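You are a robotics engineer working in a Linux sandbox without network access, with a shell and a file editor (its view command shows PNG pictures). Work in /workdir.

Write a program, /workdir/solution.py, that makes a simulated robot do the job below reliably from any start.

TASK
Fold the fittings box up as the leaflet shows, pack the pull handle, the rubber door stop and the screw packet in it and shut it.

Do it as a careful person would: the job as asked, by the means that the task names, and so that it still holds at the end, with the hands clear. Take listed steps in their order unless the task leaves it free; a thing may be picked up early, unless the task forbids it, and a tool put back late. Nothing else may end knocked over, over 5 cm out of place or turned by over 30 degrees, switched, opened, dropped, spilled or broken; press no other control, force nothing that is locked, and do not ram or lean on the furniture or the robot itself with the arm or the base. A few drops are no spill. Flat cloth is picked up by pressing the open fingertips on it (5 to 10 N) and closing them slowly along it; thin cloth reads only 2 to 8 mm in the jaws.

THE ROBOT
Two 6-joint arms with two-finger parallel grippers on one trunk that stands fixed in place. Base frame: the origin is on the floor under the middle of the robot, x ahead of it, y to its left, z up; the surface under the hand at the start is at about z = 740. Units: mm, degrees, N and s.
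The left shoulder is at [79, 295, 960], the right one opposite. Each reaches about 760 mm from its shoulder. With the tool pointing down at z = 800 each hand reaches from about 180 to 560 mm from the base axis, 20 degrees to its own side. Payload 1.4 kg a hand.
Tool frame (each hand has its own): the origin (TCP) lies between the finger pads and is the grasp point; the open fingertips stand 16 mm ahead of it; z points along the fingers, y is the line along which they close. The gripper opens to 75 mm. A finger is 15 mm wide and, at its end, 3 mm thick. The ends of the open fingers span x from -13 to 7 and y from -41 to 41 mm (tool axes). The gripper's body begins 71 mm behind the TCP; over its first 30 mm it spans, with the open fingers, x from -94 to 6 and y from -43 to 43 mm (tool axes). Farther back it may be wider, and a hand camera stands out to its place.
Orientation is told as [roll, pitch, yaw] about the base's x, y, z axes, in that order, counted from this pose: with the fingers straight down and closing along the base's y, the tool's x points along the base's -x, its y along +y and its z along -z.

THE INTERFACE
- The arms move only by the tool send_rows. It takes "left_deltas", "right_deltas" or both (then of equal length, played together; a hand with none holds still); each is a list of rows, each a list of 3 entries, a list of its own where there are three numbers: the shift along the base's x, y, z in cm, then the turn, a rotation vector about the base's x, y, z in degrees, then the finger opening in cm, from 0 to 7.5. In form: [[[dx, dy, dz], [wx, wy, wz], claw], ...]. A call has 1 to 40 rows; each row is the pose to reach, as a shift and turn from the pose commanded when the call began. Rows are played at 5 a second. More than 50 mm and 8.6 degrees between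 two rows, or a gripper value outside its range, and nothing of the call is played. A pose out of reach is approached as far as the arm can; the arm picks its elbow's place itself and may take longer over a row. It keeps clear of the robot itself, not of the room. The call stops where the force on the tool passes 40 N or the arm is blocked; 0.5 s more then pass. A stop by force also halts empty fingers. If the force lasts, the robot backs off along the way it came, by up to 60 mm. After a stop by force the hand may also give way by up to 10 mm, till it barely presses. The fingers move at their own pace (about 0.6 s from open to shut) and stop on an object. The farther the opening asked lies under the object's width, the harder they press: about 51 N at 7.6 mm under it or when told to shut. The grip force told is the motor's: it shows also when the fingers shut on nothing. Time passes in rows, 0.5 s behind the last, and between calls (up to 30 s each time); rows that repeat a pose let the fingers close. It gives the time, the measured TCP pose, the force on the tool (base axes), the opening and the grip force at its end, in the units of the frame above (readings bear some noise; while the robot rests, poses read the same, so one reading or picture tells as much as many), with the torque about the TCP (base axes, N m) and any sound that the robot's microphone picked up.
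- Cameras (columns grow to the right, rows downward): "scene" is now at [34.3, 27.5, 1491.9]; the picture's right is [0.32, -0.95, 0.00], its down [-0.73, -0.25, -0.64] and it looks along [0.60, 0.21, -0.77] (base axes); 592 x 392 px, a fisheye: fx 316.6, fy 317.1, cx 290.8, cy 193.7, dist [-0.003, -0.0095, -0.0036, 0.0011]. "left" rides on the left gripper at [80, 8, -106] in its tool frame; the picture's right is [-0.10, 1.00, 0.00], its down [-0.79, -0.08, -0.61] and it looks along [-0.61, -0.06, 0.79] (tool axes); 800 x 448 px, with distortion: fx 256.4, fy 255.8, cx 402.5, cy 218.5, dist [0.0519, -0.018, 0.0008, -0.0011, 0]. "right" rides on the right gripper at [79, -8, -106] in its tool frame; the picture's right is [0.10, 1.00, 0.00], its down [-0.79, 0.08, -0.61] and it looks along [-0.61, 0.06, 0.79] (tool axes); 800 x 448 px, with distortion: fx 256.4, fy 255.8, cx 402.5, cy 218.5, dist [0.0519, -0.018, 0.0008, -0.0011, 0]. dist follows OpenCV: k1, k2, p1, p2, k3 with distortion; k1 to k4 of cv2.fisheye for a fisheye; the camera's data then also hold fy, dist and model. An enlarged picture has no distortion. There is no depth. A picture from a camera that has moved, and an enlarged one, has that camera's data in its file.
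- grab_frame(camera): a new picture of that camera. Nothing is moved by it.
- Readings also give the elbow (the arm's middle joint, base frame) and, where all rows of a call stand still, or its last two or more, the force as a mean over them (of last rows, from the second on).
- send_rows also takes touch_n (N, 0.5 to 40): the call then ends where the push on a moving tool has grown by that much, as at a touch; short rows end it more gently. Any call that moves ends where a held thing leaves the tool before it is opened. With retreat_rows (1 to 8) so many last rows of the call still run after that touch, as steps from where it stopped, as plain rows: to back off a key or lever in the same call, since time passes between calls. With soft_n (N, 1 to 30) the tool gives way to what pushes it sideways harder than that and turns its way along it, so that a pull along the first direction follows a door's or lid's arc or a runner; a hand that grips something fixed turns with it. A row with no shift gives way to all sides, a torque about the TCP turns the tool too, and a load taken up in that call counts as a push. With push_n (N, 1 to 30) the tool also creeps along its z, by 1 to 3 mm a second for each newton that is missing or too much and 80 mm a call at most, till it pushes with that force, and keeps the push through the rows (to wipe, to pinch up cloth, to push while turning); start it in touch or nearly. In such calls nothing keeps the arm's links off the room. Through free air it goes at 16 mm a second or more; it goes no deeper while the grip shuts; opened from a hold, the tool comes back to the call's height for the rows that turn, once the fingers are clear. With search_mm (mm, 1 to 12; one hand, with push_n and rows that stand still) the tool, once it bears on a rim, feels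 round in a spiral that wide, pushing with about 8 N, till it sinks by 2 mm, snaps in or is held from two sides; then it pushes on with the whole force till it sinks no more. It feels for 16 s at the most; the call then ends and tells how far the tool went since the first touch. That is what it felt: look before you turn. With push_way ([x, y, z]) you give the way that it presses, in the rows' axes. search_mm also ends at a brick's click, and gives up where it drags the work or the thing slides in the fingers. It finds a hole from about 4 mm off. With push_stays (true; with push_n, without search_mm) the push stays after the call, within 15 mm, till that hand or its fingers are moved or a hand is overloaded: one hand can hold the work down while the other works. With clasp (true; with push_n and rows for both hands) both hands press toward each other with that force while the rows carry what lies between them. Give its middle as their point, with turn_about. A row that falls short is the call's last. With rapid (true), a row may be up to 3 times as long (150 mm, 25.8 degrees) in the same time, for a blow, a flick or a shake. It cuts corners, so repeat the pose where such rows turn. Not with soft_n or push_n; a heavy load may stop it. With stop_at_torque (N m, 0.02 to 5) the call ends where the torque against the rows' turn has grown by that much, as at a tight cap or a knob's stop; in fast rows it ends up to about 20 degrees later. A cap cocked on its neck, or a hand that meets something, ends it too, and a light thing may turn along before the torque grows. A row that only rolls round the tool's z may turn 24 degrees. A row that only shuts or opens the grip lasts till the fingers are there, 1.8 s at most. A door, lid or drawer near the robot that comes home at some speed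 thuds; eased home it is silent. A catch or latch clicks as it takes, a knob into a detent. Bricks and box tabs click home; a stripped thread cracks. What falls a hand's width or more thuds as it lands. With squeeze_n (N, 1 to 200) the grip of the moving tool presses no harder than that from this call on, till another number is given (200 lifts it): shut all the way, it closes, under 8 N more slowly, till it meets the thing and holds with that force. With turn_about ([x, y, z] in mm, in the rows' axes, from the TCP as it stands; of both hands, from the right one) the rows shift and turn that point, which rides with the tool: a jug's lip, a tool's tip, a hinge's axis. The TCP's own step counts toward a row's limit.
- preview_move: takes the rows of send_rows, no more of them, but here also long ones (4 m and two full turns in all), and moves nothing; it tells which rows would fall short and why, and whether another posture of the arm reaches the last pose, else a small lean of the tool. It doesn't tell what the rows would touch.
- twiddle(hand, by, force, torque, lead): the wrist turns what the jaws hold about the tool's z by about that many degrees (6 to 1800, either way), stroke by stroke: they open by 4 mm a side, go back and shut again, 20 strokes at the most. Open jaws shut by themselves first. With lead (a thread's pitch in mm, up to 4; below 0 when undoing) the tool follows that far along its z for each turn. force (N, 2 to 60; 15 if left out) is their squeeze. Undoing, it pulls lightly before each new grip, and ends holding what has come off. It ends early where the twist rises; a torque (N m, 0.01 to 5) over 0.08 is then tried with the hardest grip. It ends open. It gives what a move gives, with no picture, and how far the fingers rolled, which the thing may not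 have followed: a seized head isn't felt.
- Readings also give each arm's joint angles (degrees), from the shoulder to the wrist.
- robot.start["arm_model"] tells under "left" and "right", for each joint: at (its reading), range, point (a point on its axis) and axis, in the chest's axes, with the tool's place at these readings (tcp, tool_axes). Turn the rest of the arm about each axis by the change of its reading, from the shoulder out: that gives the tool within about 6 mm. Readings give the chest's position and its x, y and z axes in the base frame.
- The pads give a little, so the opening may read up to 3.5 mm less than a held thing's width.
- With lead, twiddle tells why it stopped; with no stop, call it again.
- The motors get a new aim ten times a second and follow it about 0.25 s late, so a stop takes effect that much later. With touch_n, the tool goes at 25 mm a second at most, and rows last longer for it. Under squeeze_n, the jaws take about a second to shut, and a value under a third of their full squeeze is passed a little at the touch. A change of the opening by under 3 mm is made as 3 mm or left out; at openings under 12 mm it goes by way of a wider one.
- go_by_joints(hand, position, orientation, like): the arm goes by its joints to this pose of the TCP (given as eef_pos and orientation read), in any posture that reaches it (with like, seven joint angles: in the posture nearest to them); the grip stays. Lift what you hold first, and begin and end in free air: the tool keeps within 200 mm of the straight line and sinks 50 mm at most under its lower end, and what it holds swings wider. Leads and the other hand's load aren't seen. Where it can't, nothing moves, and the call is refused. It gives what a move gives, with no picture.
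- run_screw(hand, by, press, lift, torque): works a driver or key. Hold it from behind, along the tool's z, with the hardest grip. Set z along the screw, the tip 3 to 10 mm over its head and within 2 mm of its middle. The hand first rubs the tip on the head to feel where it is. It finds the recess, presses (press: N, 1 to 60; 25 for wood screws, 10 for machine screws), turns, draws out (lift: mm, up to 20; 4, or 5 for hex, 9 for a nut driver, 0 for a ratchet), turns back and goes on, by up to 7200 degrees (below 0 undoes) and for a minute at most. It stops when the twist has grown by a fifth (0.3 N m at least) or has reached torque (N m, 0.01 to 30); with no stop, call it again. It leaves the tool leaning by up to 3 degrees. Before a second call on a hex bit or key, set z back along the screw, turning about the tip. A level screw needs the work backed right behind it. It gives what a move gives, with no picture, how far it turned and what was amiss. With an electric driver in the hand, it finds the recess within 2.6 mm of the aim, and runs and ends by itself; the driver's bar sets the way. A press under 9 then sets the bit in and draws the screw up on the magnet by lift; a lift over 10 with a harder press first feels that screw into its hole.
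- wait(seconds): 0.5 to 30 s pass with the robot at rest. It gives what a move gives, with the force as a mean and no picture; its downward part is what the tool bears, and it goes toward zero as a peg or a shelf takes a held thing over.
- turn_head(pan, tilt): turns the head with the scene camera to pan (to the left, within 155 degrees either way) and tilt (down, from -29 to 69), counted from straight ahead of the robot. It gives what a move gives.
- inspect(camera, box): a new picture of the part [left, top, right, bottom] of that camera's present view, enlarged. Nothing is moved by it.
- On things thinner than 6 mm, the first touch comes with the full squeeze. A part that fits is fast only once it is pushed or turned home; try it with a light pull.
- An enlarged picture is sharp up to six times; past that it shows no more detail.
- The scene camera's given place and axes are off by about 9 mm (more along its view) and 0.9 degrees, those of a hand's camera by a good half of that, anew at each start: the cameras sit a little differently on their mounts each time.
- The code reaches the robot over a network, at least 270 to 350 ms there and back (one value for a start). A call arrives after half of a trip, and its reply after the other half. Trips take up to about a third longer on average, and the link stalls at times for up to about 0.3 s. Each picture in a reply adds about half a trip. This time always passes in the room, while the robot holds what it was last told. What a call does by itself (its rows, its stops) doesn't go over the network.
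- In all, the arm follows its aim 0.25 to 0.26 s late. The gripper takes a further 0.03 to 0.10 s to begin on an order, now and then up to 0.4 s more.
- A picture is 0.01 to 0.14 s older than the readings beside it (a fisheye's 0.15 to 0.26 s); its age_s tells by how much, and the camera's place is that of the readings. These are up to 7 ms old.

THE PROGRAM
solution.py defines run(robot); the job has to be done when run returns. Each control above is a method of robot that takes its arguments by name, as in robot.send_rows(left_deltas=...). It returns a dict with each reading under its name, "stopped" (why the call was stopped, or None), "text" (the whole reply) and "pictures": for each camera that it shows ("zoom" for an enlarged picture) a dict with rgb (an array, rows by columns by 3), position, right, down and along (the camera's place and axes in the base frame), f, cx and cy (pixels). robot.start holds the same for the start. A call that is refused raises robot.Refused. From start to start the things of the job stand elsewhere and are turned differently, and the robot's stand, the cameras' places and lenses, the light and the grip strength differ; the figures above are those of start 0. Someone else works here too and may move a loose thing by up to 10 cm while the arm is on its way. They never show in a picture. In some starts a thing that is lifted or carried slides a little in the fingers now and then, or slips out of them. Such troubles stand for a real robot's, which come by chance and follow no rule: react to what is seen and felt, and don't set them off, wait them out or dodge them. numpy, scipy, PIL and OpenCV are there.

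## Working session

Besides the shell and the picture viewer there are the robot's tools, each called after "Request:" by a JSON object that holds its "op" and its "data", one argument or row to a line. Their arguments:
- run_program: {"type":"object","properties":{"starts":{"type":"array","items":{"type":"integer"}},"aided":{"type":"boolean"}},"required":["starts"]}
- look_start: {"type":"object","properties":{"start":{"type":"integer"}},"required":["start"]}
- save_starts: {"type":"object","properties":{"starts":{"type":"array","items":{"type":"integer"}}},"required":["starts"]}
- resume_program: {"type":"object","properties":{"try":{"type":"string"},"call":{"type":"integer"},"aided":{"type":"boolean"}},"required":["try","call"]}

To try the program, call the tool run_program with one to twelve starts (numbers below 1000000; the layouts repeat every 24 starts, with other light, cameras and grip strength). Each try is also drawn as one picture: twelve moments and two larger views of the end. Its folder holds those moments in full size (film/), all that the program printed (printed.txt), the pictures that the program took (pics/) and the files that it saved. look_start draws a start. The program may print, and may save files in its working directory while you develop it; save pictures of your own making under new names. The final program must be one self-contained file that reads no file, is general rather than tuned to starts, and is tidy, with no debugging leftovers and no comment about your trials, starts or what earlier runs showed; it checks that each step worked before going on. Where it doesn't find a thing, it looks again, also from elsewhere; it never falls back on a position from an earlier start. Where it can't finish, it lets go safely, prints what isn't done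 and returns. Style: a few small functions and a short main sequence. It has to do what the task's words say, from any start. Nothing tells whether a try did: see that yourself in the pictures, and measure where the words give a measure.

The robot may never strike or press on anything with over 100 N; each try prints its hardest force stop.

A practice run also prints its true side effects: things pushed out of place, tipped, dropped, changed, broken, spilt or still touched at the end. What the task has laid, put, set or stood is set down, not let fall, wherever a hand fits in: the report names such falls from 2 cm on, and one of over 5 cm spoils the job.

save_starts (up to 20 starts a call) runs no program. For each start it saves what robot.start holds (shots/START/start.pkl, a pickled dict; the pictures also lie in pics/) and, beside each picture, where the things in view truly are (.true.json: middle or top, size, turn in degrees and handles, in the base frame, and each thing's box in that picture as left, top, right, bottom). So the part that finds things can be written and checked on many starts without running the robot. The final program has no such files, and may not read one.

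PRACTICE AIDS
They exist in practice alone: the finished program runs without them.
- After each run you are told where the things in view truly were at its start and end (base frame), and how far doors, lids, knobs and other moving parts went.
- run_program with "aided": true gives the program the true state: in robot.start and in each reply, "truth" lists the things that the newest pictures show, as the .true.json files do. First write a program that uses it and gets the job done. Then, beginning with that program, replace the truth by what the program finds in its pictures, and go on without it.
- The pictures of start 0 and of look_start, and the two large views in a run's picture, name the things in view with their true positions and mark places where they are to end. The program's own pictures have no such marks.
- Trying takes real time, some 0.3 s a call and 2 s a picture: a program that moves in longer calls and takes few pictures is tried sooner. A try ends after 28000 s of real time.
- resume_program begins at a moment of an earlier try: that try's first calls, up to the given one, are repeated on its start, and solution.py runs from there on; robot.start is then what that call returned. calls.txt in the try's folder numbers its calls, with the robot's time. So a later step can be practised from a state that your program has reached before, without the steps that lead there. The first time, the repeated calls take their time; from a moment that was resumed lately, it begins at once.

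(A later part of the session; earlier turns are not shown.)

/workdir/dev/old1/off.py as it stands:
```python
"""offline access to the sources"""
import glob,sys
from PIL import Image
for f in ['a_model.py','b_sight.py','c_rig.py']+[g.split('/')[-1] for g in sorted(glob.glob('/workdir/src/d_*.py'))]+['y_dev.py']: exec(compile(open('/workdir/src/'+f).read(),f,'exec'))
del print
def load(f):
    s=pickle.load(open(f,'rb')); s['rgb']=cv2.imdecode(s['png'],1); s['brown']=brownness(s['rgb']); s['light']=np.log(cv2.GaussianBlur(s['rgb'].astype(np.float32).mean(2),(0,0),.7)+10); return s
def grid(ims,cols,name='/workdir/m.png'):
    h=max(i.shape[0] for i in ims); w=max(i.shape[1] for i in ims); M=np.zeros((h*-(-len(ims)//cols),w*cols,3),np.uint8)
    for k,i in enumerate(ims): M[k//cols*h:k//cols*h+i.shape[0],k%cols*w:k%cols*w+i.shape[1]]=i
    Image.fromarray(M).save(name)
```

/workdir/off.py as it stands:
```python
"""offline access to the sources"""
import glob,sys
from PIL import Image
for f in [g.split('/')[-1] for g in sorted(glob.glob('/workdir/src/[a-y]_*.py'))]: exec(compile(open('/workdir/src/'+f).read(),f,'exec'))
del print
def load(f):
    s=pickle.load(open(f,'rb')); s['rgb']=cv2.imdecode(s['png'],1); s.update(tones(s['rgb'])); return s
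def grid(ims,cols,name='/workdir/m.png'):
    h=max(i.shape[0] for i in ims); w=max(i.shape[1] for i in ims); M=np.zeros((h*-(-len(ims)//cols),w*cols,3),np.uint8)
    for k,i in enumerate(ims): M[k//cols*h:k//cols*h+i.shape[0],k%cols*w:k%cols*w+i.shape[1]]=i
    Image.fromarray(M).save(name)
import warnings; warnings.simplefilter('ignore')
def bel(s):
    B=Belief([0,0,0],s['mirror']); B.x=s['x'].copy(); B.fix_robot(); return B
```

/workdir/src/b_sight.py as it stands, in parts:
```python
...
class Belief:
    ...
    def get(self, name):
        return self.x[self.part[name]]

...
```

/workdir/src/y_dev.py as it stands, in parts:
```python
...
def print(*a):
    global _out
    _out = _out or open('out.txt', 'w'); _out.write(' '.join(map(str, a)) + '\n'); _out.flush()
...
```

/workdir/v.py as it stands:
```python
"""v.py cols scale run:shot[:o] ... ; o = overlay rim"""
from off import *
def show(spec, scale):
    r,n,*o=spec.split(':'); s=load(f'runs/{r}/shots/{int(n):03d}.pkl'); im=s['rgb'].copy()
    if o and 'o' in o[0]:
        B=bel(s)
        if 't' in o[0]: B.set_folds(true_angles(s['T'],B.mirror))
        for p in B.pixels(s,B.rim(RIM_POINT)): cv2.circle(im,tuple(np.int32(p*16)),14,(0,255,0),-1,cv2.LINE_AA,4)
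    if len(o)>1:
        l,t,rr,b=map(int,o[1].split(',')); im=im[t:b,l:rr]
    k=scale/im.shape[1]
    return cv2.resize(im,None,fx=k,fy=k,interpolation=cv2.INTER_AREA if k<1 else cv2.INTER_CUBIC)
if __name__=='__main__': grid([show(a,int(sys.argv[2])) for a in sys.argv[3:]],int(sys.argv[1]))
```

```bash
cd /workdir/src; cat d_look.py g_shut.py x_main.py
```

```text
# ---------------------------------------------------------------- finding the box

UPRIGHT = attitude(180, (0, 0))
# Place, heading and lean of the front hand and of the lid hand, from where their cameras look at the blank.
VIEWS = [(((-20, -130, 90), 265, (0, 5)), ((-20, 250, 90), 95, (0, -5))),
         (((-110, -50, 70), 180, (-10, 25)), ((-110, 190, 70), 180, (-10, -25))),
         (((20, -70, 55), 285, (-15, 0)), ((20, 230, 55), 75, (-15, 0))),
         (((-70, -110, 70), 240, (25, -10)), ((-70, 240, 70), 120, (25, 10))),
         (((-100, -60, 45), 135, (0, 0)), ((-80, 240, 45), 225, (0, 0))),
         (((-30, -200, 120), 250, (0, 15)), ((-30, 330, 120), 110, (0, -15)))]
OPEN = [{"back": back, "lid": lid} for back in range(0, 91, 3) for lid in range(-9, min(back + 12, 82), 3)]


def withdraw(rig, hand, *further):
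    """Eases off and lifts a hand clear of the box."""
    at = rig.where(hand)
    rig.move({hand: [key(at + 3 * Z), key([*at[:2], max(90, at[2] + 10)]), *further]})


def make_way(rig, hand):
    """Takes a hand to its end of the box, out of the head's view of it."""
    withdraw(rig, hand, key((0, -205 if hand == rig.hands()[0] else 335, 115), lean=(0, 0)))


def within_reach(rig, hand, point, frame=UPRIGHT, gap=None):
    """A waypoint in the base frame, with the fingers pointing outward as far as the arm needs to get there."""
    out = unit((point - shoulder(hand)) * (1, 1, 0))
    for lean in range(0, 40, 2):
        leaning = turn(np.cross(out, Z) * lean) @ frame
        q = joint_angles(hand, point - leaning @ TIP, leaning)
        if q[2] > 30 and q[3] < 83:
            break
    return rig.base_key(point, leaning, gap)


def above_shoulder(rig, hand, out=300):
    return within_reach(rig, hand, np.array([250, out * SIDE[hand], TABLE + 250]))


def hands_aside(rig):
    ways = {}
    for hand in SIDE:
        if rig.where(hand)[2] < 80:
            withdraw(rig, hand)
        if np.linalg.norm(rig.where(hand, 0) - above_shoulder(rig, hand, 470)[AT]) > 40:
            ways[hand] = [above_shoulder(rig, hand), above_shoulder(rig, hand, 470)]
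    if ways:
        rig.move(ways)


def box_picture(rig):
    return rig.shoot("scene", rig.belief.to_base((0, 65, 0)), 280)


def fit_box(rig, unsure=()):
    """Places the box by a new picture, which is given back if the box was found in it."""
    belief, shot, fits = rig.belief, dict(box_picture(rig), unsure=unsure), []
    index, before = belief.part["place"], belief.get("place")

    def fit_from(start, reaches):
        belief.reset(index, start, (15, 15, 4))
        fits.append((belief.update([shot], reaches), list(belief.get("place"))))

    fit_from(before, (24, 12, 6, 3))
    fit_from(before, (7, 4, 3))
    if max(fits)[0] < 0.8:
        fit_from(belief.search_box(shot, before[2] + np.arange(-40, 41, 4))[1], (12, 6, 3))
    share, place = max(fits)
    belief.reset(index, place if share > 0.55 else before, (15, 15, 4))
    return shot if share > 0.55 and belief.update([shot], (3,)) else None


def find_box(rig):
    """Finds the flat blank, and on which side its lid lies."""
    hands_aside(rig)
    for pan in (0, 20, -20):
        rig.robot.turn_head(pan=pan, tilt=62)
        rig.overview = rig.shoot("scene")
        score, place, mirror = max((*Belief((0, 0, 0), m).search_box(rig.overview, range(-90, 90, 5)), m) for m in (1, -1))
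        rig.belief = Belief(place, mirror, rig.belief.search_brink(rig.overview))
        if score > 0.3 and fit_box(rig):
            return
    raise Failed("the box was not found")


def viewpoint(rig, hand, at, head, lean):
    point = np.clip(rig.belief.to_base(at), (270, -310, 0), (440, 310, np.inf))
    out = (point - shoulder(hand)) * (1, 1, 0)
    point -= unit(out) * max(0, np.linalg.norm(out) - 410)
    return key(rig.belief.to_box(point), head - rig.belief.get("place")[2] * rig.belief.mirror, lean, 75, 0)


def calibrate(rig):
    """Learns the errors of the arms and cameras from pictures of the blank, whose shape is known."""
    find_box(rig)
    belief, looks = rig.belief, []
    rig.move({hand: [above_shoulder(rig, hand)] for hand in SIDE})
    for poses in VIEWS:
        rig.move({hand: [viewpoint(rig, hand, *pose)] for hand, pose in zip(rig.hands(), poses)}, hold=1)
        looks.append([rig.shoot(hand) for hand in SIDE])
    hands_aside(rig)
    for shots in zip(*looks):
        belief.learn_mount(shots)
    shares = [belief.update(shots, (40, 24, 12, 6, 3) if k < 2 else (16, 8, 4, 3)) for k, shots in enumerate(looks[::-1])]
    belief.fix_robot()
    before = belief.get("place")
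    if min(shares) < 0.5 or not fit_box(rig) or abs(belief.get("place") - before).max() > 2:
        raise Failed("the pictures of the blank do not agree")


def look(rig, *choices):
    """Finds the box again; takes from each list of folds the one that the picture bears out best."""
    if rig.angle("back") > 8 and not choices:
        choices = [OPEN]
    belief, unsure = rig.belief, [name for folds in choices for name in folds[0]]
    shot, pinned = fit_box(rig, unsure), rig.pinning()
    if not shot:
        hands_aside(rig)
        place = belief.search_box(rig.shoot("scene"), range(-60, 61, 4))[1]
        belief.reset(belief.part["place"], place, 1)
        shot = fit_box(rig, unsure)
    if not shot:
        raise Failed("the box is not to be seen in the shape it should have")
    for folds in choices:
        belief.set_folds(max(folds, key=lambda angles: belief.evidence(shot, angles)))
    if pinned and (not rig.pinning() or out_of_place(belief) > 2):
        raise Failed("the box did not stay where it was pinned")


def work_place(belief):
    """Where the box is folded: both hands reach its base, and one its lid."""
    return np.array([393, -85 * belief.mirror, 0])


def out_of_place(belief):
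    return abs((belief.get("place") - work_place(belief)) / (10, 13, 4)).max()


def slide_box(rig, goal):
    """Sets a fingertip on the base, and one on the lid while that lies flat, and draws the box to a place."""
    belief, lowering, drawing, lifting = rig.belief, {}, {}, {}
    for hand, v in zip(rig.hands(), (-45, 195) if rig.angle("back") < 8 else (-45,)):
        u = np.clip(370 - belief.to_base((0, v, 0))[0], -65, 35)
        ends = [belief.to_base((u, v, CARD)), laid_at(goal, np.array([u, v * belief.mirror, CARD]))]
        start, end = (within_reach(rig, hand, point, gap=0) for point in ends)
        end[FORCE] = 4 * unit(end[AT] - start[AT]) - 6 * Z
        lowering[hand] = [within_reach(rig, hand, ends[0] + height * Z, gap=0) for height in (110, 20)]
        drawing[hand] = [start, key(force=-6 * Z), key(force=end[FORCE]), end]
        lifting[hand] = [key(force=-6 * Z), within_reach(rig, hand, ends[1] + 90 * Z)]
    rig.move({hand: [above_shoulder(rig, hand)] + keys for hand, keys in lowering.items()})
    rig.move(drawing, 10)
    rig.move(lifting)
    hands_aside(rig)
    look(rig)




# ---------------------------------------------------------------- shutting

TUCKED = [{"back": back, "lid": slope - back, "flap": 268 - slope} for back in (80, 85, 90) for slope in range(168, 185, 2)]


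def astride(lid, reach, tilt, along=0, down=0):
    """One finger on the lid, so far from its crease; the other lies beyond the lid's end, by tilt degrees lower."""
    at, frame = on_panel("lid", [-10, 125.6 + reach, -1], {"back": 90, "lid": lid})
    return key(at, 180, (0, lid + tilt - 90), 74, 37, frame @ (0, -along, down))


def prop(push):
    """The shut fingers against the back wall."""
    return key((-10, 80, 38), 180, (0, -60), 0, 0, (0, -push, -push / 5))


def against_prop(rig, *stages):
    front, back = rig.hands()
    rig.move({front: [astride(*stage) for stage in stages], back: [prop(stage[3] + 1) for stage in stages]}, 10, hold=1)
    peek(rig, front)


def bring_lid_over(rig):
    """Swings the lid over the box while the other hand bears on the front wall; then that hand takes the lid over."""
    front, back = rig.hands()
    rig.move({front: [key((0, -60, 115), 92, (0, 48), 60, 0), key((0, -60, 63))]})
    rig.move({front: [key((0, -60, 52)), key(force=-12 * Z)]}, 12)
    look(rig)
    wall, lid = rig.angle("back"), rig.angle("lid")
    stages = between(("back", "lid", "reach", "push"), (wall - 15, lid, 112, 0), (88, max(lid, 8), 112, 1),
                     (90, max(lid, 44), 95, 1.5), (90, 58, 85, 2))
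    rig.move({back: [key((-10, 345, 150), 180, (0, -30), 0, 0), key((-10, 300, 65), lean=(0, -52))]})
    rig.move({back: [on_lid(**stage) for stage in stages] + [key(force=-2 * Z)]}, 18)
    peek(rig, front)
    rig.move({front: [key((0, -60, 60)), key((0, -125, 68)), key((-10, -150, 130), 180, (0, 25), 74), astride(48, 135, 62)]}, 25)
    rig.move({front: [astride(54, 122, 52), astride(60, 122, 45, down=1.2)]}, 12)
    rig.move({back: [on_lid(90, 45, 80, 0), key((-10, 105, 70)), key((-10, 100, 38), lean=(0, -60))]}, 25)
    rig.move({back: [prop(0.5)]}, 12)
    peek(rig, front)


def tuck_flap(rig):
    """Bends the flap in till it lies along the finger, and lowers it behind the front wall; tells if it went in."""
    front, _ = rig.hands()
    against_prop(rig, (60, 118, 20, 0, 1.2), (59, 99, 10, 0.5, 1.5), (59, 88, 21, 1.5, 1.7))
    against_prop(rig, (59, 75, 26, 5, 2))
    for push, tilt in ((8, 25), (11, 28)):
        against_prop(rig, (60, 66, tilt, push, 2))
        against_prop(rig, (77, 66, 20, push, 2.5))
        against_prop(rig, (78, 72, 19, 0, 2), (79, 82, 15, 0, 2))
        against_prop(rig, (88, 84, -10, 0, 6))
        if rig.where(front)[2] < 64:
            return True
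    return False


def shut(rig):
    front, back = rig.hands()
    ajar = [{**folds, "flap": rig.angle("flap")} for folds in OPEN if folds["back"] < 67]
    bring_lid_over(rig)
    if tuck_flap(rig):
        against_prop(rig, (91, 84, -14, 0, 10))
        rig.move({back: [prop(5)]}, 8, hold=1)
        peek(rig, front)
    rig.move({back: [key((-10, 100, 40))]}, 12)
    for hand in (back, front):
        make_way(rig, hand)
    rig.robot.wait(seconds=5)
    look(rig, TUCKED + ajar)
    if rig.angle("back") + rig.angle("lid") < 174:
        raise Failed("the lid is not shut")
# ---------------------------------------------------------------- the job

STEPS = [clear_table, place_box, fold_sides, fold_back_ears, fold_front_ears, fold_front, fold_wings, fold_flap,
         raise_back, pack, shut]


def let_go(rig):
    for hand in SIDE:
        if rig.where(hand)[2] < 80:
            make_way(rig, hand)


def attempt(rig, step, tries=3):
    """Does a step; when it fails, looks at the box, draws it back to its place and does what is left of the step."""
    for done in range(tries):
        try:
            if done and step in STEPS[2:]:
                hands_aside(rig)
                look(rig)
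                place_box(rig)
            return step(rig)
        except Failed:
            if done == tries - 1:
                raise
        finally:
            let_go(rig)


def run(robot):
    rig = Rig(robot)
    try:
        for step in [calibrate] + STEPS:
            attempt(rig, step)
    except (Failed, robot.Refused) as trouble:
        print(f"Not done from '{step.__name__}' on: {trouble}")
    hands_aside(rig)
```

```bash
cd /workdir/src; cat y_dev.py z_run.py; cat ../sum.sh ../seg.sh ../last.sh
```

```text
# ---- development hooks
import sys, os, pickle, time, builtins, json
np.set_printoptions(suppress=True, precision=1, linewidth=220)
_out = None
def print(*a):
    global _out
    _out = _out or open('out.txt', 'w'); _out.write(' '.join(map(str, a)) + '\n'); _out.flush()
def startno(): return int(os.getcwd().split('start')[-1].split('_')[0])
class Tap:
    def __init__(s, robot, n=0): s._r = robot; s.n = n; s.start = robot.start; s.Refused = robot.Refused; s.T = {}; s.fresh = {}
    def __getattr__(s, name):
        def call(**kw):
            r = getattr(s._r, name)(**kw); s.n += 1
            if name in ('grab_frame', 'inspect') and r.get('truth'):
                s.fresh = {t['name']: t for t in r['truth']}; s.T.update(s.fresh)
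            if name in ('send_rows', 'go_by_joints'):
                extra = [l for l in r['text'].split('\n') if not l.startswith(('t:', 'left_', 'right_', 'chest', 'head', 'truth', 'stops so far')) and 'joints allow' not in l]
                if extra or r['stopped']: print('NOTE', s.n, [e[:260] for e in extra])
            return r
        return call
def true_name(n, mirror):
    n = n.replace('far', 'right' if mirror > 0 else 'left').replace('near', 'left' if mirror > 0 else 'right').replace('wing', 'lid wing')
    return 'fittings box ' + {'front': 'front wall', 'top': 'wall top', 'inner': 'inner wall', 'back': 'back wall', 'flap': 'lid flap'}.get(n, n)
def short(n): return ''.join(w[0] for w in n.split()) if ' ' in n else n
def true_place(T, mirror):
    b = T['fittings box']; yaw = (b['yaw'] + 90) % 180 - 90
    return np.array([*b['centre'][:2], yaw])
def true_angles(T, mirror): return {n: T[true_name(n, mirror)]['now'] for n in CREASES if true_name(n, mirror) in T}
_allowed = allowed; _warn = [0]
def allowed(hand, q):
    c = _allowed(hand, q); s = RIG and RIG[0]
    if s and sys._getframe(1).f_code.co_name == 'move' and abs(c - q).max() > .5 and _warn[0] != s.robot.n: _warn[0] = s.robot.n; print('CLIP', s.robot.n + 1, hand, q)
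    return c
_S = np.array([[0, 0, 7, 3, 4], [0, -12, -5, -43, 19], [0, -96, 15, -72, 10], [0, -88, -54, -89, 14], [0, -11, 13, -81, 16], [0, -18, -19, -89, 8], [0, -38, -3, -127, 6], [0, 85, -2, -117, 9], [0, 32, 4, -119, 2], [1, 2, -8, -25, 39], [1, 30, -3, -4, 28], [1, -65, -11, 1, 29], [2, -2, 7, 0, 65], [2, -1, 2, -60, 33], [2, 0, 0, -130, 35]], float)
def clearance(qs):
    C = []
    for h, sg in SIDE.items():
        q = qs[h]; g = (q[6] if len(q) > 6 else RIG[0].last[h][GAP]) / 2
        S = np.r_[_S, [[0, x, s * (g + y), z, r] for s in (1, -1) for x, y, z, r in ((3, 2, 12, 4), (0, 8, -15, 9), (-8, 15, -52, 16), (-50, 10, -55, 12))]]
        p, a, R = chain(h, q); f = S[:, 0].astype(int)
        Rs = np.array([R, turn(q[0] * Z) @ turn(sum(q[1:4]) * Y), turn(q[0] * Z) @ turn(sum(q[1:3]) * Y)])
        C.append(p[[-1, 4, 3]][f] + np.einsum('kij,kj->ki', Rs[f], S[:, 1:4] * [1, sg, 1]))
    return (np.linalg.norm(C[0][:, None] - C[1], axis=2) - S[:, 4][:, None] - S[:, 4]).min()
_play = Rig.play
def play(s, rows, options):
    c = min(clearance({**s.command, **r}) for r in rows)
    if c < 25: print('CLOSE', s.robot.n + 1, round(c))
    return _play(s, rows, options)
Rig.play = play
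_move = Rig.move
def move(s, ways, *a, **kw):
    r = _move(s, ways, *a, **kw)
    for h in ways:
        k = s.last[h]; F = np.array(s.reply[h + '_force']) @ s.belief.frame()[1]
        pickle.dump((s.robot.n, h, s.aim[h], s.command[h], read_joints(s.reply, h), s.ways[h], k, r), open('moves.pkl', 'ab'))
        if VERBOSE[0]: print(f"{s.robot.n} {h[0]} at={k[AT].round()} o={k[3:6].round()+0} d={(s.where(h) - k[AT]).round()+0} f={k[FORCE].round()+0} F={0-F.round()} g={s.gap(h):.0f}".replace('. ', ' ').replace('.]', ']').replace('  ', ' ').replace('  ', ' ').replace('[ ', '').replace('[', '').replace(']', ''))
    return r
Rig.move = move; VERBOSE = [1]
_shoot = Rig.shoot
def shoot(s, name, *a, **kw):
    shot = _shoot(s, name, *a, **kw); os.makedirs('shots', exist_ok=True)
    pickle.dump({**{k: v for k, v in shot.items() if k not in ('brown', 'rgb', 'slope', 'fluting')}, 'png': cv2.imencode('.png', shot['rgb'])[1], 'T': s.robot.fresh, 'n': s.robot.n, 'x': s.belief.x.copy(), 'mirror': s.belief.mirror, 'args': a}, open(f'shots/{s.robot.n:03d}.pkl', 'wb'))
    return shot
Rig.shoot = shoot
TOLD = {}
def tell(rig, tag=''):
    T = rig.robot.fresh; m = rig.belief.mirror
    N = {short(n): a for n, a in true_angles(T, m).items()}
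    if 'fittings box' in T: N.update(zip(('x', 'y', 'yaw', 'tilt'), [*true_place(T, m), T['fittings box']['tilt']]))
    N = {n: a for n, a in N.items() if abs(a - TOLD.get(n, 0)) > 1.6}; TOLD.update(N)
    print('   T', rig.robot.n, ' '.join(f'{n}={a:.0f}' for n, a in N.items()), tag)
def peek(rig, cam):
    if PEEK[0]: rig.shoot(cam); tell(rig)
PEEK = [0]
_look = look
def look(rig, *choices):
    B = rig.belief; names = [n for c in choices for n in c[0]]
    try: _look(rig, *choices)
    except Failed as e:
        print('LOOKFAIL', e)
        raise
    pickle.dump((rig.robot.n, choices), open('looks.pkl', 'ab'))
    T = rig.robot.fresh; A = true_angles(T, B.mirror)
    tag = '| saw ' + ' '.join(f'{short(n)}={rig.angle(n):.0f}' + (f'({A[n]:.0f})' if abs(A.get(n, rig.angle(n)) - rig.angle(n)) > 3 else '') for n in names) + f' fit {SHARE[-1]:.2f}'
    tell(rig, tag + (f" err {B.get('place') - true_place(T, B.mirror)}" if 'fittings box' in T else f" at {B.get('place')}"))
    if ADOPT:
        B.set_folds({n: A[n] for n in names if n in A})
        if 'front' in names and A.get('front', 0) > 84 and A.get('top', 0) + A.get('inner', 99) > 165: B.set_folds(LOCKED)
_update = Belief.update; SHARE = []
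def update(s, *a): SHARE.append(_update(s, *a)); return SHARE[-1]
Belief.update = update
_check = Belief.check_thing; RIG = []; SCORES = []; _trust = Table.trust
def trust(s, t): r = _trust(s, t); SCORES.append(t._replace(score=t.score * r)); return r
def pose_no(t): return [w.parts is t.parts for w in WAYS_TO_LIE].index(True) % 3
def check_thing(s, shot, t):
    r = _check(s, shot, t)
    if RIG: print('   near', f'{r.score:.2f}', (r.place - t.place)[:2].round()); pickle.dump((RIG[0].robot.n, t.name, pose_no(t), t.place), open('checks.pkl', 'ab'))
    return r
Table.trust = trust; Belief.check_thing = check_thing
_find = find_things; FOUND = {}
def find_things(rig, *a):
    SCORES.clear(); f = _find(rig, *a); T = rig.robot.T; o = []
    for t in f:
        n, p = t.name, t.place
        if np.linalg.norm(p[:2] - FOUND.get(n, 0)) > 4:
            o.append(f"{n[:4]}{pose_no(t) or ''} {p.round().astype(int).tolist()} {t.score:.2f}/{max(m.score for m in SCORES if m.name == n and np.linalg.norm((m.place - p)[:2]) > 70):.2f}".replace(', ', ',') + (f" e{np.linalg.norm(p[:2] - T[n]['centre'][:2]):.0f}" + f" t{T[n]['tilt']}" * (T[n]['tilt'] > 10) if n in T else ''))
        FOUND[n] = p[:2]
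    if o: print('   found', rig.robot.n, *o)
    return f
_pick = pick_up
def pick_up(rig, table, grips):
    g = _pick(rig, table, grips)
    print('PICK', rig.robot.n, grips[0].thing.name[:4], g and f'c{g.cost:.0f} p{g.pitch} g{rig.gap(g.hand):.0f}'); return g
def save(rig, tag):
    d = {k: v for k, v in rig.__dict__.items() if k not in ('robot', 'reply', 'belief')}
    pickle.dump((d, rig.belief.__dict__, rig.robot.n), open(f'ck_{tag}.pkl', 'wb')); print('CHECKPOINT', tag, rig.robot.n, f"t={rig.reply['t']:.0f}")
def restore(robot, folder, tag):
    d, b, n = pickle.load(open(f'/workdir/runs/{folder}_start{startno()}/ck_{tag}.pkl', 'rb'))
    rig = Rig(Tap(robot, n)); rig.__dict__.update(d); rig.belief = Belief([0, 0, 0], 1); rig.belief.__dict__.update(b)
    return rig
class Failed(Exception):
    def __init__(s, m): super().__init__(m); print('FAILED', RIG and RIG[0].robot.n, m, np.round(SHARE[-8:], 2).tolist() if 'agree' in m else '')
def restore_at(robot, folder, n):
    import glob
    d = f'/workdir/runs/{folder}_start{startno()}'
    tag = max((pickle.load(open(f, 'rb'))[2], f.split('ck_')[1][:-4]) for f in glob.glob(d + '/ck_*.pkl') if pickle.load(open(f, 'rb'))[2] <= n)[1]
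    rig = restore(robot, folder, tag); rig.robot.n = n; f = open(d + '/moves.pkl', 'rb'); rig.later = []
    try:
        while 1:
            k, h, aim, cmd, _, ways, last, _ = pickle.load(f)
            if k <= n: rig.aim[h], rig.command[h], rig.ways[h], rig.last[h] = aim, cmd, ways, last
            else: rig.later.append((k, h, last))
    except EOFError: pass
    s = max(f for f in glob.glob(d + '/shots/*.pkl') if int(f[-7:-4]) <= n); rig.belief.x = pickle.load(open(s, 'rb'))['x']
    RIG[:] = [rig]; return rig
def see(rig, cam, name):
    rig.shoot(cam); t = rig.robot.fresh.get(name)
    print('  THING', rig.robot.n, t and (np.round(t['centre']).tolist(), t['yaw'], t['tilt']), [(rig.gap(h), rig.reply[h + '_gripper_force']) for h in SIDE])
def run(robot):
    steps = [calibrate] + STEPS; names = [f.__name__ for f in steps]
    if FROM is None: rig = Rig(Tap(robot))
    else: rig = restore(robot, *FROM); steps = steps[names.index(FROM[1]) + 1:]
    RIG[:] = [rig]
    for f in steps:
        VERBOSE[0] = 1; PEEK[0] = PEEKS == 'all' or f.__name__ in PEEKS.split()
        try: attempt(rig, f, TRIES)
        except Failed as e: print('GAVE UP', e); break
        if f is calibrate: print('shares', np.round(SHARE, 2).tolist(), rig.belief.get('place') - true_place(rig.robot.T, 1) if rig.robot.T else '')
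        save(rig, f.__name__)
        if f.__name__ == TO: return
    hands_aside(rig)
#!/bin/sh
# sum.sh [run] : compact overview
cd /workdir; MAX=${MAX:-1700} ./last.sh "^(NOTE|FAILED|GAVE|CHECK|PICK|   found|$MORE^CLIP|Trace|.*Error)" 150 $1 | sed -E "s/@ (fold_|clear_|place_|raise_)?([a-z])[a-z]*_?([a-z]?)[a-z]* ([0-9]+) t[0-9]+/\2\3\4/g; s/\['heard: click, click'\]/CLICK/g; s/ \(the readings[^;]*;//g; s/ the commanded pose[^;]*//g; s/NOTE //g; s/PICK //g"
#!/bin/sh
# seg.sh run from to
awk -v a=$2 -v b=$3 '{n=($1=="T"||$1=="NOTE"||$1=="CLIP"||$1=="CLOSE")?$2:$1} n+0>=a&&n+0<=b' /workdir/runs/$1/out.txt | sed -E 's/ err \[.*//; s/ f=0 0 0//' | cut -c1-130; echo
#!/bin/sh
# [MAX=chars] [FROM=step] last.sh [regex] [width] [run]
cd /workdir; date +%T; n=${3:-$(ls runs | tail -1 | cut -c1-3)}; for d in runs/${n}*; do echo "== $d"; (grep -hE "^(NOTE|FAILED|CLOSE)" $d/out.txt | sed -n "0,/xxxx/p" >/dev/null; sed -n "/${FROM:-.}/,\$p" $d/out.txt; tail -2 $d/printed.txt) | grep -v -e nanvar -e RuntimeWarn | cut -c1-${2:-200} | grep -E "${1:-^[^0-9]}" | sed -E 's/ err \[.*//; s/ fit (0\.[789].|1.00)//; s/CHECKPOINT/@/; s/=//g; s/^ *T [0-9]+ +\| saw *$//; s/^ *T //' | grep . | tr -s ' ' | tr '\n' ';' | head -c ${MAX:-2600}; echo; done
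```

```bash
cd /workdir; python3 v.py 2 700 075_start2:178:o 075_start2:192:n
```

```text
(no output)
```

View /workdir/m.png

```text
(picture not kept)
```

```bash
cd /workdir/src; cat b_sight.py
```

```text
# ---------------------------------------------------------------- seeing

SURE = 1e-4


def project(camera, points):
    """Pixels of points given in the base frame."""
    ray = (np.atleast_2d(points) - camera["position"]) @ np.array([camera[k] for k in ("right", "down", "along")]).T
    x, y = (ray[:, :2] / np.maximum(ray[:, 2:], 0.3 * np.linalg.norm(ray, axis=1, keepdims=True))).T
    r2, k = x * x + y * y + 1e-12, camera.get("dist")
    if camera.get("model") == "fisheye":
        t = np.arctan(np.sqrt(r2))
        scale = t * np.polyval([*k[::-1], 1], t * t) / np.sqrt(r2)
        x, y = x * scale, y * scale
    elif k is not None:
        r2 = np.minimum(r2, 3.5)
        scale = 1 + k[0] * r2 + k[1] * r2**2 + k[4] * r2**3
        x, y = (x * scale + 2 * k[2] * x * y + k[3] * (r2 + 2 * x * x),
                y * scale + 2 * k[3] * x * y + k[2] * (r2 + 2 * y * y))
    return np.c_[camera["cx"] + camera["f"] * x, camera["cy"] + camera.get("fy", camera["f"]) * y]


def shift_for(camera, point, pixels, freedom):
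    """The least shift of a point, free by so much along each axis, that moves its picture by these pixels."""
    shift, goal = np.zeros(3), project(camera, point) + pixels
    for _ in range(3):
        here = project(camera, point + shift)
        slopes = project(camera, point + shift + np.eye(3)) - here
        shift += np.diag(freedom) @ slopes @ np.linalg.solve(slopes.T * freedom @ slopes, (goal - here)[0])
    return shift


def sample(image, pixels):
    return map_coordinates(image, [pixels[..., 1], pixels[..., 0]], order=1, mode="nearest")


def tones(rgb):
    """How brown each pixel is, and how much it looks like an edge and like the fluting in a cut edge."""
    smooth = cv2.GaussianBlur(rgb.astype(np.float32), (0, 0), 0.7)
    brown, light = smooth[..., 0] - smooth[..., 2], np.log(smooth.mean(2) + 10)
    slope = np.array([np.gradient(light / 0.04), np.gradient(brown / 6)])[:, ::-1]
    fluting = np.sqrt(abs(cv2.cornerMinEigenVal(light, 3))) / 0.03
    return {"brown": brown, "slope": slope, "fluting": cv2.GaussianBlur(np.tanh(fluting), (0, 0), 1)}


def in_picture(shot, pixels):
    return (pixels > 4).all(1) & (pixels < np.array(shot["rgb"].shape[1::-1]) - 5).all(1)


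def likeness(name, rgb):
    """High where the colour is that of the thing: bright grey, black or yellow."""
    red, green, blue = np.log(np.moveaxis(rgb, -1, 0).astype(np.float32) + 10)
    return {HANDLE: 1.5 * np.maximum(4, blue - 2 * np.maximum(0, abs(red - blue) - 0.2)),
            STOP: -0.6 * np.maximum(red, blue),
            PACKET: 0.7 * np.tanh(np.maximum(0, green - blue - 2 * abs(red - green)) / 0.3)}[name]


def rises(image):
    """For each of 24 directions, how clearly the image rises that way at each pixel, from 0 to 1."""
    down, right = np.gradient(cv2.GaussianBlur(image, (0, 0), 1.3))
    steep = np.hypot(down, right)
    ways = np.radians(np.arange(0, 360, 15, dtype=np.float32))[:, None, None]
    return np.maximum(0, np.cos(ways - np.arctan2(down, right)))**4 * steep / np.hypot(steep, 0.04)


def outline_match(camera, edges, thing, place, reach, power=1):
    """How well the picture's edges match a thing's outline, for each shift by up to reach pixels.

    With a power under 1, short sides and missing sides weigh more."""
    size, matches, weights = (2 * reach + 1,) * 2, [], []
    for corners, sign in thing.parts:
        hull = cv2.convexHull(np.float32(project(camera, laid_at(place, corners))))[:, 0]
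        for start, side in zip(hull, np.roll(hull, -1, 0) - hull):
            way = round(np.degrees(np.arctan2(sign * side[0], -sign * side[1])) / 15) % 24
            steps = max(1, int(np.hypot(*side)**0.5))
            spots = [(start + side * (k + 0.5) / steps).tolist() for k in range(steps)]
            matches.append(sum(cv2.getRectSubPix(edges[way], size, spot) for spot in spots)**power)
            weights.append(steps**power)
    return thing.odds * (sum(matches) / sum(weights))**(1 / power)


def distance_from(mask):
    return cv2.distanceTransform((~mask).astype(np.uint8), cv2.DIST_L2, 5)


def bare_table(rgb, seed):
    """The smooth, evenly coloured part of a plan that hangs together with the seed."""
    tone = cv2.GaussianBlur(np.log(rgb + 20), (0, 0), 0.7)
    rough = np.linalg.norm(np.gradient(tone, axis=(0, 1)), axis=0).max(2)
    colour = tone - tone.mean(2, keepdims=True)
    plain = rough < 0.02 + 2.5 * np.nanmedian(rough[seed])
    plain &= np.ptp(colour - np.nanmedian(colour[seed], 0), axis=2) < 0.2
    labels = cv2.connectedComponents(cv2.morphologyEx(plain.astype(np.uint8), cv2.MORPH_OPEN, np.ones((5, 5))))[1]
    seeded = labels[seed & (labels > 0)]
    return np.isin(labels, np.nonzero(np.bincount(seeded) > 0.15 * len(seeded)))


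def dark_tip(brown, near):
    """The upper end of a finger that stands against card near this pixel."""
    x, y = (near - 45).astype(int)
    patch = cv2.resize(brown[y:y + 90, x:x + 90], None, fx=5, fy=5, interpolation=cv2.INTER_CUBIC)
    labels = cv2.connectedComponents((patch < 0.55 * np.percentile(patch, 80)).astype(np.uint8))[1]
    rows, columns = np.nonzero(labels == 1 + np.bincount(labels[-1], minlength=2)[1:].argmax())
    if not len(rows) or rows.min() < 5 or np.ptp(columns[rows < rows.min() + 30]) > 90:
        raise Failed("a hand's camera does not see its fingertips against the card")
    return np.array([columns[rows < rows.min() + 8].mean(), rows.min()]) / 5 - 0.4 + [x, y]


class Belief:
    """A Kalman filter over the box's place and folds and the errors of the arms and cameras."""

    def __init__(self, place, mirror, brink=0):
        doubts = {"place": [15, 15, 3], "folds": [SURE] * len(CREASES),
                  "scene mount": [7, 7, 12, 0.8, 0.8, 0.8], "scene shake": [0.3] * 3 + [0.03] * 3}
        for hand in SIDE:
            doubts.update({hand + " mount": [4, 4, 8, 0.4, 0.4, 0.4], hand + " shake": [1.2] * 3 + [0.2] * 3,
                           hand + " offset": [1, 1.5, 1, 2, 2, 2], hand + " sag": [0.1] * 6,
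                           hand + " play": [0.15] * 6})
        ends = np.cumsum([len(d) for d in doubts.values()])
        self.part = {name: np.arange(end - len(d), end) for (name, d), end in zip(doubts.items(), ends)}
        self.prior = np.concatenate(list(doubts.values()))
        self.x, self.spread, self.mirror = np.zeros(ends[-1]), np.diag(self.prior**2), mirror
        self.x[self.part["place"]], self.brink = place, brink

    def get(self, name):
        return self.x[self.part[name]]

    def frame(self):
        """The box's origin and axes in the base frame; left-handed when the lid lies to the right."""
        x, y, yaw = self.get("place")
        return np.array([x, y, TABLE]), turn(yaw * Z) * [1, self.mirror, 1]

    def angles(self):
        return dict(zip(CREASES, self.get("folds")))

    def reset(self, index, value, doubt):
        self.x[index] = value
        self.spread[index, :] = self.spread[:, index] = 0
        self.spread[index, index] = np.square(doubt)

    def set_folds(self, angles):
        for name, angle in angles.items():
            self.x[self.part["folds"][CREASES.index(name)]] = angle

    def fix_robot(self):
        """From here on pictures tell only of the box."""
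        for name, index in self.part.items():
            if name.split()[-1] not in ("place", "shake"):
                self.reset(index, self.x[index], SURE)

    def joint_error(self, hand, q, ways):
        load = weight_torques(hand, q)
        slack = np.where(abs(load) > 0.1, np.sign(load), -ways)
        return self.get(hand + " offset") + self.get(hand + " sag") * load + self.get(hand + " play") * slack

    def camera(self, shot):
        """The shot with its camera where it truly was."""
        name, position, frame = shot["name"], shot["position"], np.eye(3)
        mount, shake = self.get(name + " mount"), self.get(name + " shake")
        position = position + mount[:3] @ shot["axes"]
        if name in SIDE:
            q, ways = shot["joints"][name]
            told, told_frame = tool_pose(name, q)
            tcp, true_frame = tool_pose(name, q + self.joint_error(name, q, ways))
            frame = turn(shake[3:]) @ true_frame @ told_frame.T
            position = tcp + shake[:3] + frame @ (position - told)
            shot = {**shot, "tcp": tcp + shake[:3], "tool": frame @ told_frame}
        frame = frame @ turn(mount[3:] @ shot["axes"])
        return {**shot, "position": position, **{k: frame @ shot[k] for k in ("right", "down", "along")}}

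    def rim(self, flat, panels=RIM_PANEL):
        """Points of the flat blank, folded, in box axes."""
        return on_panels(fold(self.angles()), flat, panels)

    def to_base(self, points):
        origin, axes = self.frame()
        return origin + np.asarray(points) @ axes.T

    def to_box(self, points):
        origin, axes = self.frame()
        return (points - origin) @ axes

    def pixels(self, shot, points):
        return project(self.camera(shot), self.to_base(points))

    def hidden(self, shot, points):
        """Which points lie behind an arm."""
        balls = []
        for hand, (q, ways) in shot["joints"].items():
            joints, _, frame = chain(hand, q + self.joint_error(hand, q, ways))
            parts = [(-t * 0.3, s * (shot["gaps"][hand] / 2 + t * 0.1), 14 - t, 7 + t * 0.35)
                     for t in range(0, 81, 10) for s in (1, -1)]
            if hand != shot["name"]:
                parts += [(-44, 0, -100, 65), (40, 0, -120, 30), (85, 0, -110, 40)]
                balls += [(a + (b - a) * t, 55) for a, b in zip(joints[:4], joints[1:5]) for t in np.linspace(0, 1, 6)]
            balls += [(joints[-1] + frame @ part[:3], part[3]) for part in parts]
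        eye = self.camera(shot)["position"]
        middles, radii = (np.array(a) for a in zip(*balls))
        rays, middles = self.to_base(points) - eye, middles - eye
        along = unit(rays) @ middles.T
        nearest = np.clip(along, 0, np.linalg.norm(rays, axis=1, keepdims=True))
        return (nearest * (nearest - 2 * along) + (middles**2).sum(1) < radii**2).any(1)

    def plan(self, shot, middle, half, step, height):
        """The picture laid on a level plane (NaN where unseen; rows run along x), and each cell's place."""
        offsets = np.arange(-half, half + step / 2, step)
        places = np.dstack(np.broadcast_arrays(middle[0] + offsets[:, None], middle[1] + offsets, TABLE + height))
        points = self.to_box(places.reshape(-1, 3))
        pixels = self.pixels(shot, points)
        rgb = np.stack([sample(shot["rgb"][..., k].astype(np.float32), pixels) for k in range(3)], -1)
        rgb[~in_picture(shot, pixels) | self.hidden(shot, points)] = np.nan
        return rgb.reshape(places.shape), places

    def brown_plan(self, shot, step):
        """1 where the plan is as brown as card and -1 where it is as grey as the table; and each cell's place."""
        rgb, places = self.plan(shot, (420, 0), 560, step, 0)
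        brown = rgb[..., 0] - rgb[..., 2]
        return np.nan_to_num(np.clip((brown - np.nanpercentile(brown, 25)) / 30 - 1, -1, 1)), places

    def search_brink(self, shot):
        """The x where the table comes into view; short of it lies the robot's base, or floor that looks like card."""
        brown, places = self.brown_plan(shot, 4)
        rows = places[np.percentile(brown[:, 30:-30], 30, axis=1) > -0.4, 0, 0]
        return rows[rows < 340].max(initial=185)

    def search_box(self, shot, yaws, step=4):
        """How well and at which place the box's outline, as it is folded, best fits the brown of a picture."""
        eye, placed, matches = self.camera(shot)["position"], fold(self.angles()), []
        brown, places = self.brown_plan(shot, step)
        for yaw in yaws:
            shape = np.zeros((181, 181), np.float32)
            for name, (frame, shift) in placed.items():
                corners = (np.insert(PANELS[name][3], 2, 0, 1) @ frame.T + shift) * [1, self.mirror, 1] @ turn(yaw * Z).T
                corners += (self.frame()[0] + corners - eye) * corners[:, 2:] / (eye[2] - TABLE - corners[:, 2:])
                cv2.fillPoly(shape, [np.int32(corners[:, 1::-1] / step + 90.5)], 1)
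            kernel = 1.05 * shape - cv2.GaussianBlur(shape, (0, 0), 5)
            score = cv2.filter2D(brown, -1, kernel / abs(kernel).sum(), borderType=cv2.BORDER_CONSTANT)
            matches.append((score.max(), [*places.reshape(-1, 3)[score.argmax(), :2], yaw]))
        return max(matches)

    def search_things(self, shot, spots):
        """Near each spot, the best match of each thing in each way that it can lie."""
        camera, matches = self.camera(shot), []
        edges = {name: rises(likeness(name, shot["rgb"])) for name in PLACES_IN_BOX}
        for spot, thing in product(spots[in_picture(shot, project(camera, spots))], WAYS_TO_LIE):
            reach, best = int(55 * abs(project(camera, spot + np.array([X, Y])) - project(camera, spot)).max()), []
            for yaw in range(0, 180, 180 if thing.size[0] == thing.size[1] else 400 // thing.size[0]):
                match = outline_match(camera, edges[thing.name], thing, (*spot[:2], yaw), reach, 0.5 if thing.name == HANDLE else 1)
                _, score, _, peak = cv2.minMaxLoc(match)
                best.append((score, peak, yaw))
            score, peak, yaw = max(best)
            x, y, _ = spot + shift_for(camera, spot, np.subtract(peak, reach), (1, 1, 0))
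            matches.append(thing._replace(score=score, place=np.array([x, y, yaw])))
        return matches

    def check_thing(self, shot, thing):
        """The thing as a picture from close by shows it, near where it was seen before."""
        camera, edges, reach = self.camera(shot), rises(likeness(thing.name, shot["rgb"])), 45
        for _ in range(2):
            _, score, _, peak = cv2.minMaxLoc(outline_match(camera, edges, thing, thing.place, reach))
            shift = shift_for(camera, laid_at(thing.place, 0.7 * thing.size[2] * Z), np.subtract(peak, reach), (1, 1, 0))
            thing, reach = thing._replace(score=score, place=thing.place + shift), 10
        return thing

    def evidence(self, shot, angles):
        """How far the picture shows edges where the panels would have theirs at these folds."""
        camera, placed = self.camera(shot), fold({**self.angles(), **angles})
        eye, use = self.to_box(camera["position"]), rim_of(angles) & RIM_FREE
        points, ahead, outer = (on_panels(placed, RIM_POINT[use] + step, RIM_PANEL[use])
                                for step in (0, np.cross(RIM_OUT[use], Z), RIM_OUT[use]))
        spot = project(camera, self.to_base(points))
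        along = project(camera, self.to_base(ahead)) - spot
        seen = in_picture(shot, spot) & ~self.hidden(shot, points) & (panel_seen(placed, eye, points, 8) < 0)
        across = unit(along[:, ::-1] * [1, -1])
        near = spot + np.multiply.outer((-1, 0, 1), across)
        edge = np.hypot(*[sample(right, near) * across[:, 0] + sample(down, near) * across[:, 1] for right, down in shot["slope"]])
        fluted = (((outer - points) * unit(eye - points)).sum(1) > 0.4) & (abs(RIM_OUT[use, 0]) > 0.7)
        worth = np.tanh(edge.max(0)) - 0.5 + 3 * fluted * (sample(shot["fluting"], spot) - 0.4)
        return worth @ (seen * np.linalg.norm(along, axis=1))

    def edges(self, shot, reach):
        """Finds the box's outline within reach pixels; gives a function for the misfit."""
        placed, eye = fold(self.angles()), self.to_box(self.camera(shot)["position"])
        middle, along, outer, upper = (self.pixels(shot, self.rim(RIM_POINT + step))
                                       for step in (0, np.cross(RIM_OUT, Z), RIM_OUT, Z))
        normal = unit((along - middle)[:, ::-1] * [1, -1])
        normal *= np.sign(((outer - middle) * normal).sum(1, keepdims=True))
        flat = RIM_POINT + np.sign(((upper - middle) * normal).sum(1, keepdims=True)) * Z * CARD / 2
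        spot = self.pixels(shot, self.rim(flat))
        use = in_picture(shot, spot) & ~rim_of(shot.get("unsure", ())) & (self.to_base(self.rim(flat))[:, 0] > self.brink + 15)
        use &= (panel_seen(placed, eye, self.rim(flat + 5 * RIM_OUT)) < 0) & ~self.hidden(shot, self.rim(flat))
        use &= panel_seen(placed, eye, self.rim(flat + 0.5 * RIM_OUT)) < 0
        steps = np.arange(-reach - 1, reach + 1.01, 0.25)
        profile = sample(shot["brown"], spot[:, None] + steps[:, None] * normal[:, None])
        drop = profile[:, :-8] - profile[:, 8:]
        shot["sought"] = use.sum()
        use &= drop.max(1) > 14
        found = (spot + normal * steps[4:-4][drop.argmax(1)][:, None])[use]
        return lambda: ((self.pixels(shot, self.rim(flat[use], RIM_PANEL[use])) - found) * normal[use]).sum(1)

    def fingertips(self, shot):
        """Where the open fingertips should show in their own hand's picture."""
        camera, half = self.camera(shot), shot["gaps"][shot["name"]] / 2 + 1
        return project(camera, camera["tcp"] + [[7, -half, 13], [7, half, 13]] @ camera["tool"].T)

    def learn_mount(self, shots):
        """Places a hand's camera by its fingertips, which are brown in none of its pictures of the card."""
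        brown = np.max([shot["brown"] for shot in shots], 0)
        found = np.array([dark_tip(brown, near) for near in self.fingertips(shots[0])])
        start, firmness = self.x.copy(), np.linalg.inv(self.spread)
        for _ in range(3):
            self.solve(start, firmness, [self.slopes(shots[0], lambda: 2 * (self.fingertips(shots[0]) - found).ravel())], 1000)

    def update(self, shots, reaches):
        """Fits the belief to pictures taken at one moment; gives the share of the outline that was found."""
        for shot in shots:
            index = self.part[shot["name"] + " shake"]
            self.reset(index, 0, self.prior[index])
        start, firmness = self.x.copy(), np.linalg.inv(self.spread)
        for reach in reaches:
            left = self.solve(start, firmness, [self.slopes(s, self.edges(s, reach)) for s in shots], reach / 5)
        return (abs(left) < 2.5).sum() / max(20, sum(shot["sought"] for shot in shots))

    def solve(self, start, firmness, terms, scale):
        misfit, slopes = (np.concatenate(a) for a in zip(*terms))
        step = np.zeros(len(start))
        for easing in (4, 2, 1, 1, 1):
            weighted = slopes.T / (1 + ((misfit + slopes @ step) / (scale * easing))**2)
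            self.spread = np.linalg.inv(firmness + weighted @ slopes)
            step = self.spread @ (firmness @ (start - self.x) - weighted @ misfit)
        self.x += step
        return misfit + slopes @ step

    def slopes(self, shot, misfit):
        here = misfit()
        slopes = np.zeros((len(here), len(self.x)))
        for name, index in self.part.items():
            if len(here) and name.split()[0] in ("place", shot["name"]) and self.spread[index[0], index[0]] > 2 * SURE**2:
                for i in index:
                    self.x[i] += 0.01
                    slopes[:, i] = (misfit() - here) / 0.01
                    self.x[i] -= 0.01
        return here, slopes
```

```bash
cd /workdir; ls shots | tr '\n' ' '; python3 - <<'E'
import json,glob
for s in range(24):
    f=glob.glob(f'shots/{s}/**/*scene*.true.json',recursive=True)
    if not f: continue
    T=json.load(open(f[0])); T=T if isinstance(T,list) else T.get('things',T)
    if s==2: print([t['name'] for t in T if 'fittings box ' not in t['name']])
    for t in T:
        if 'leaf' in t['name']: print(s,{k:v for k,v in t.items() if k not in('name','box')})
E
```

```text
0 1 10 11 12 13 14 15 16 17 18 19 2 20 21 22 23 3 4 5 6 7 8 9 ['fittings box', 'pull handle', 'rubber door stop', 'screw packet', 'electric cross screwdriver']
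```

```bash
cd /workdir; python3 - <<'E'
import cv2,glob
ims=[cv2.imread(f) for f in sorted(glob.glob('runs/075_start2/film/*.png'))]
print([ (f.split('/')[-1]) for f in sorted(glob.glob('runs/075_start2/film/*.png'))], ims[-1].shape)
E
python3 v.py 3 530 075_start2:009:n 075_start2:015:n 075_start2:018:n 2>&1 | tail -1; ls runs/075_start2/shots | head -20 | tr '\n' ' '
```

```text
['00_0s.png', '01_22s.png', '02_60s.png', '03_83s.png', '04_104s.png', '05_159s.png', '06_200s.png', '07_292s.png', '08_368s.png', '09_458s.png', '10_635s.png', '11_697s.png'] (400, 640, 3)
FileNotFoundError: [Errno 2] No such file or directory: 'runs/075_start2/shots/009.pkl'
003.pkl 004.pkl 007.pkl 008.pkl 010.pkl 011.pkl 013.pkl 014.pkl 016.pkl 017.pkl 019.pkl 020.pkl 022.pkl 023.pkl 025.pkl 026.pkl 027.pkl 028.pkl 029.pkl 032.pkl 
```

```bash
cd /workdir; python3 v.py 2 700 075_start2:014:n 075_start2:017:n; python3 - <<'E'
import cv2,numpy as np
a=cv2.imread('/workdir/m.png'); b=np.hstack([cv2.resize(cv2.imread(f'/workdir/runs/075_start2/film/{n}.png'),(700,437)) for n in ('09_458s','10_635s')])
cv2.imwrite('/workdir/m.png',np.vstack([a,b]))
E
```

```text
(no output)
```

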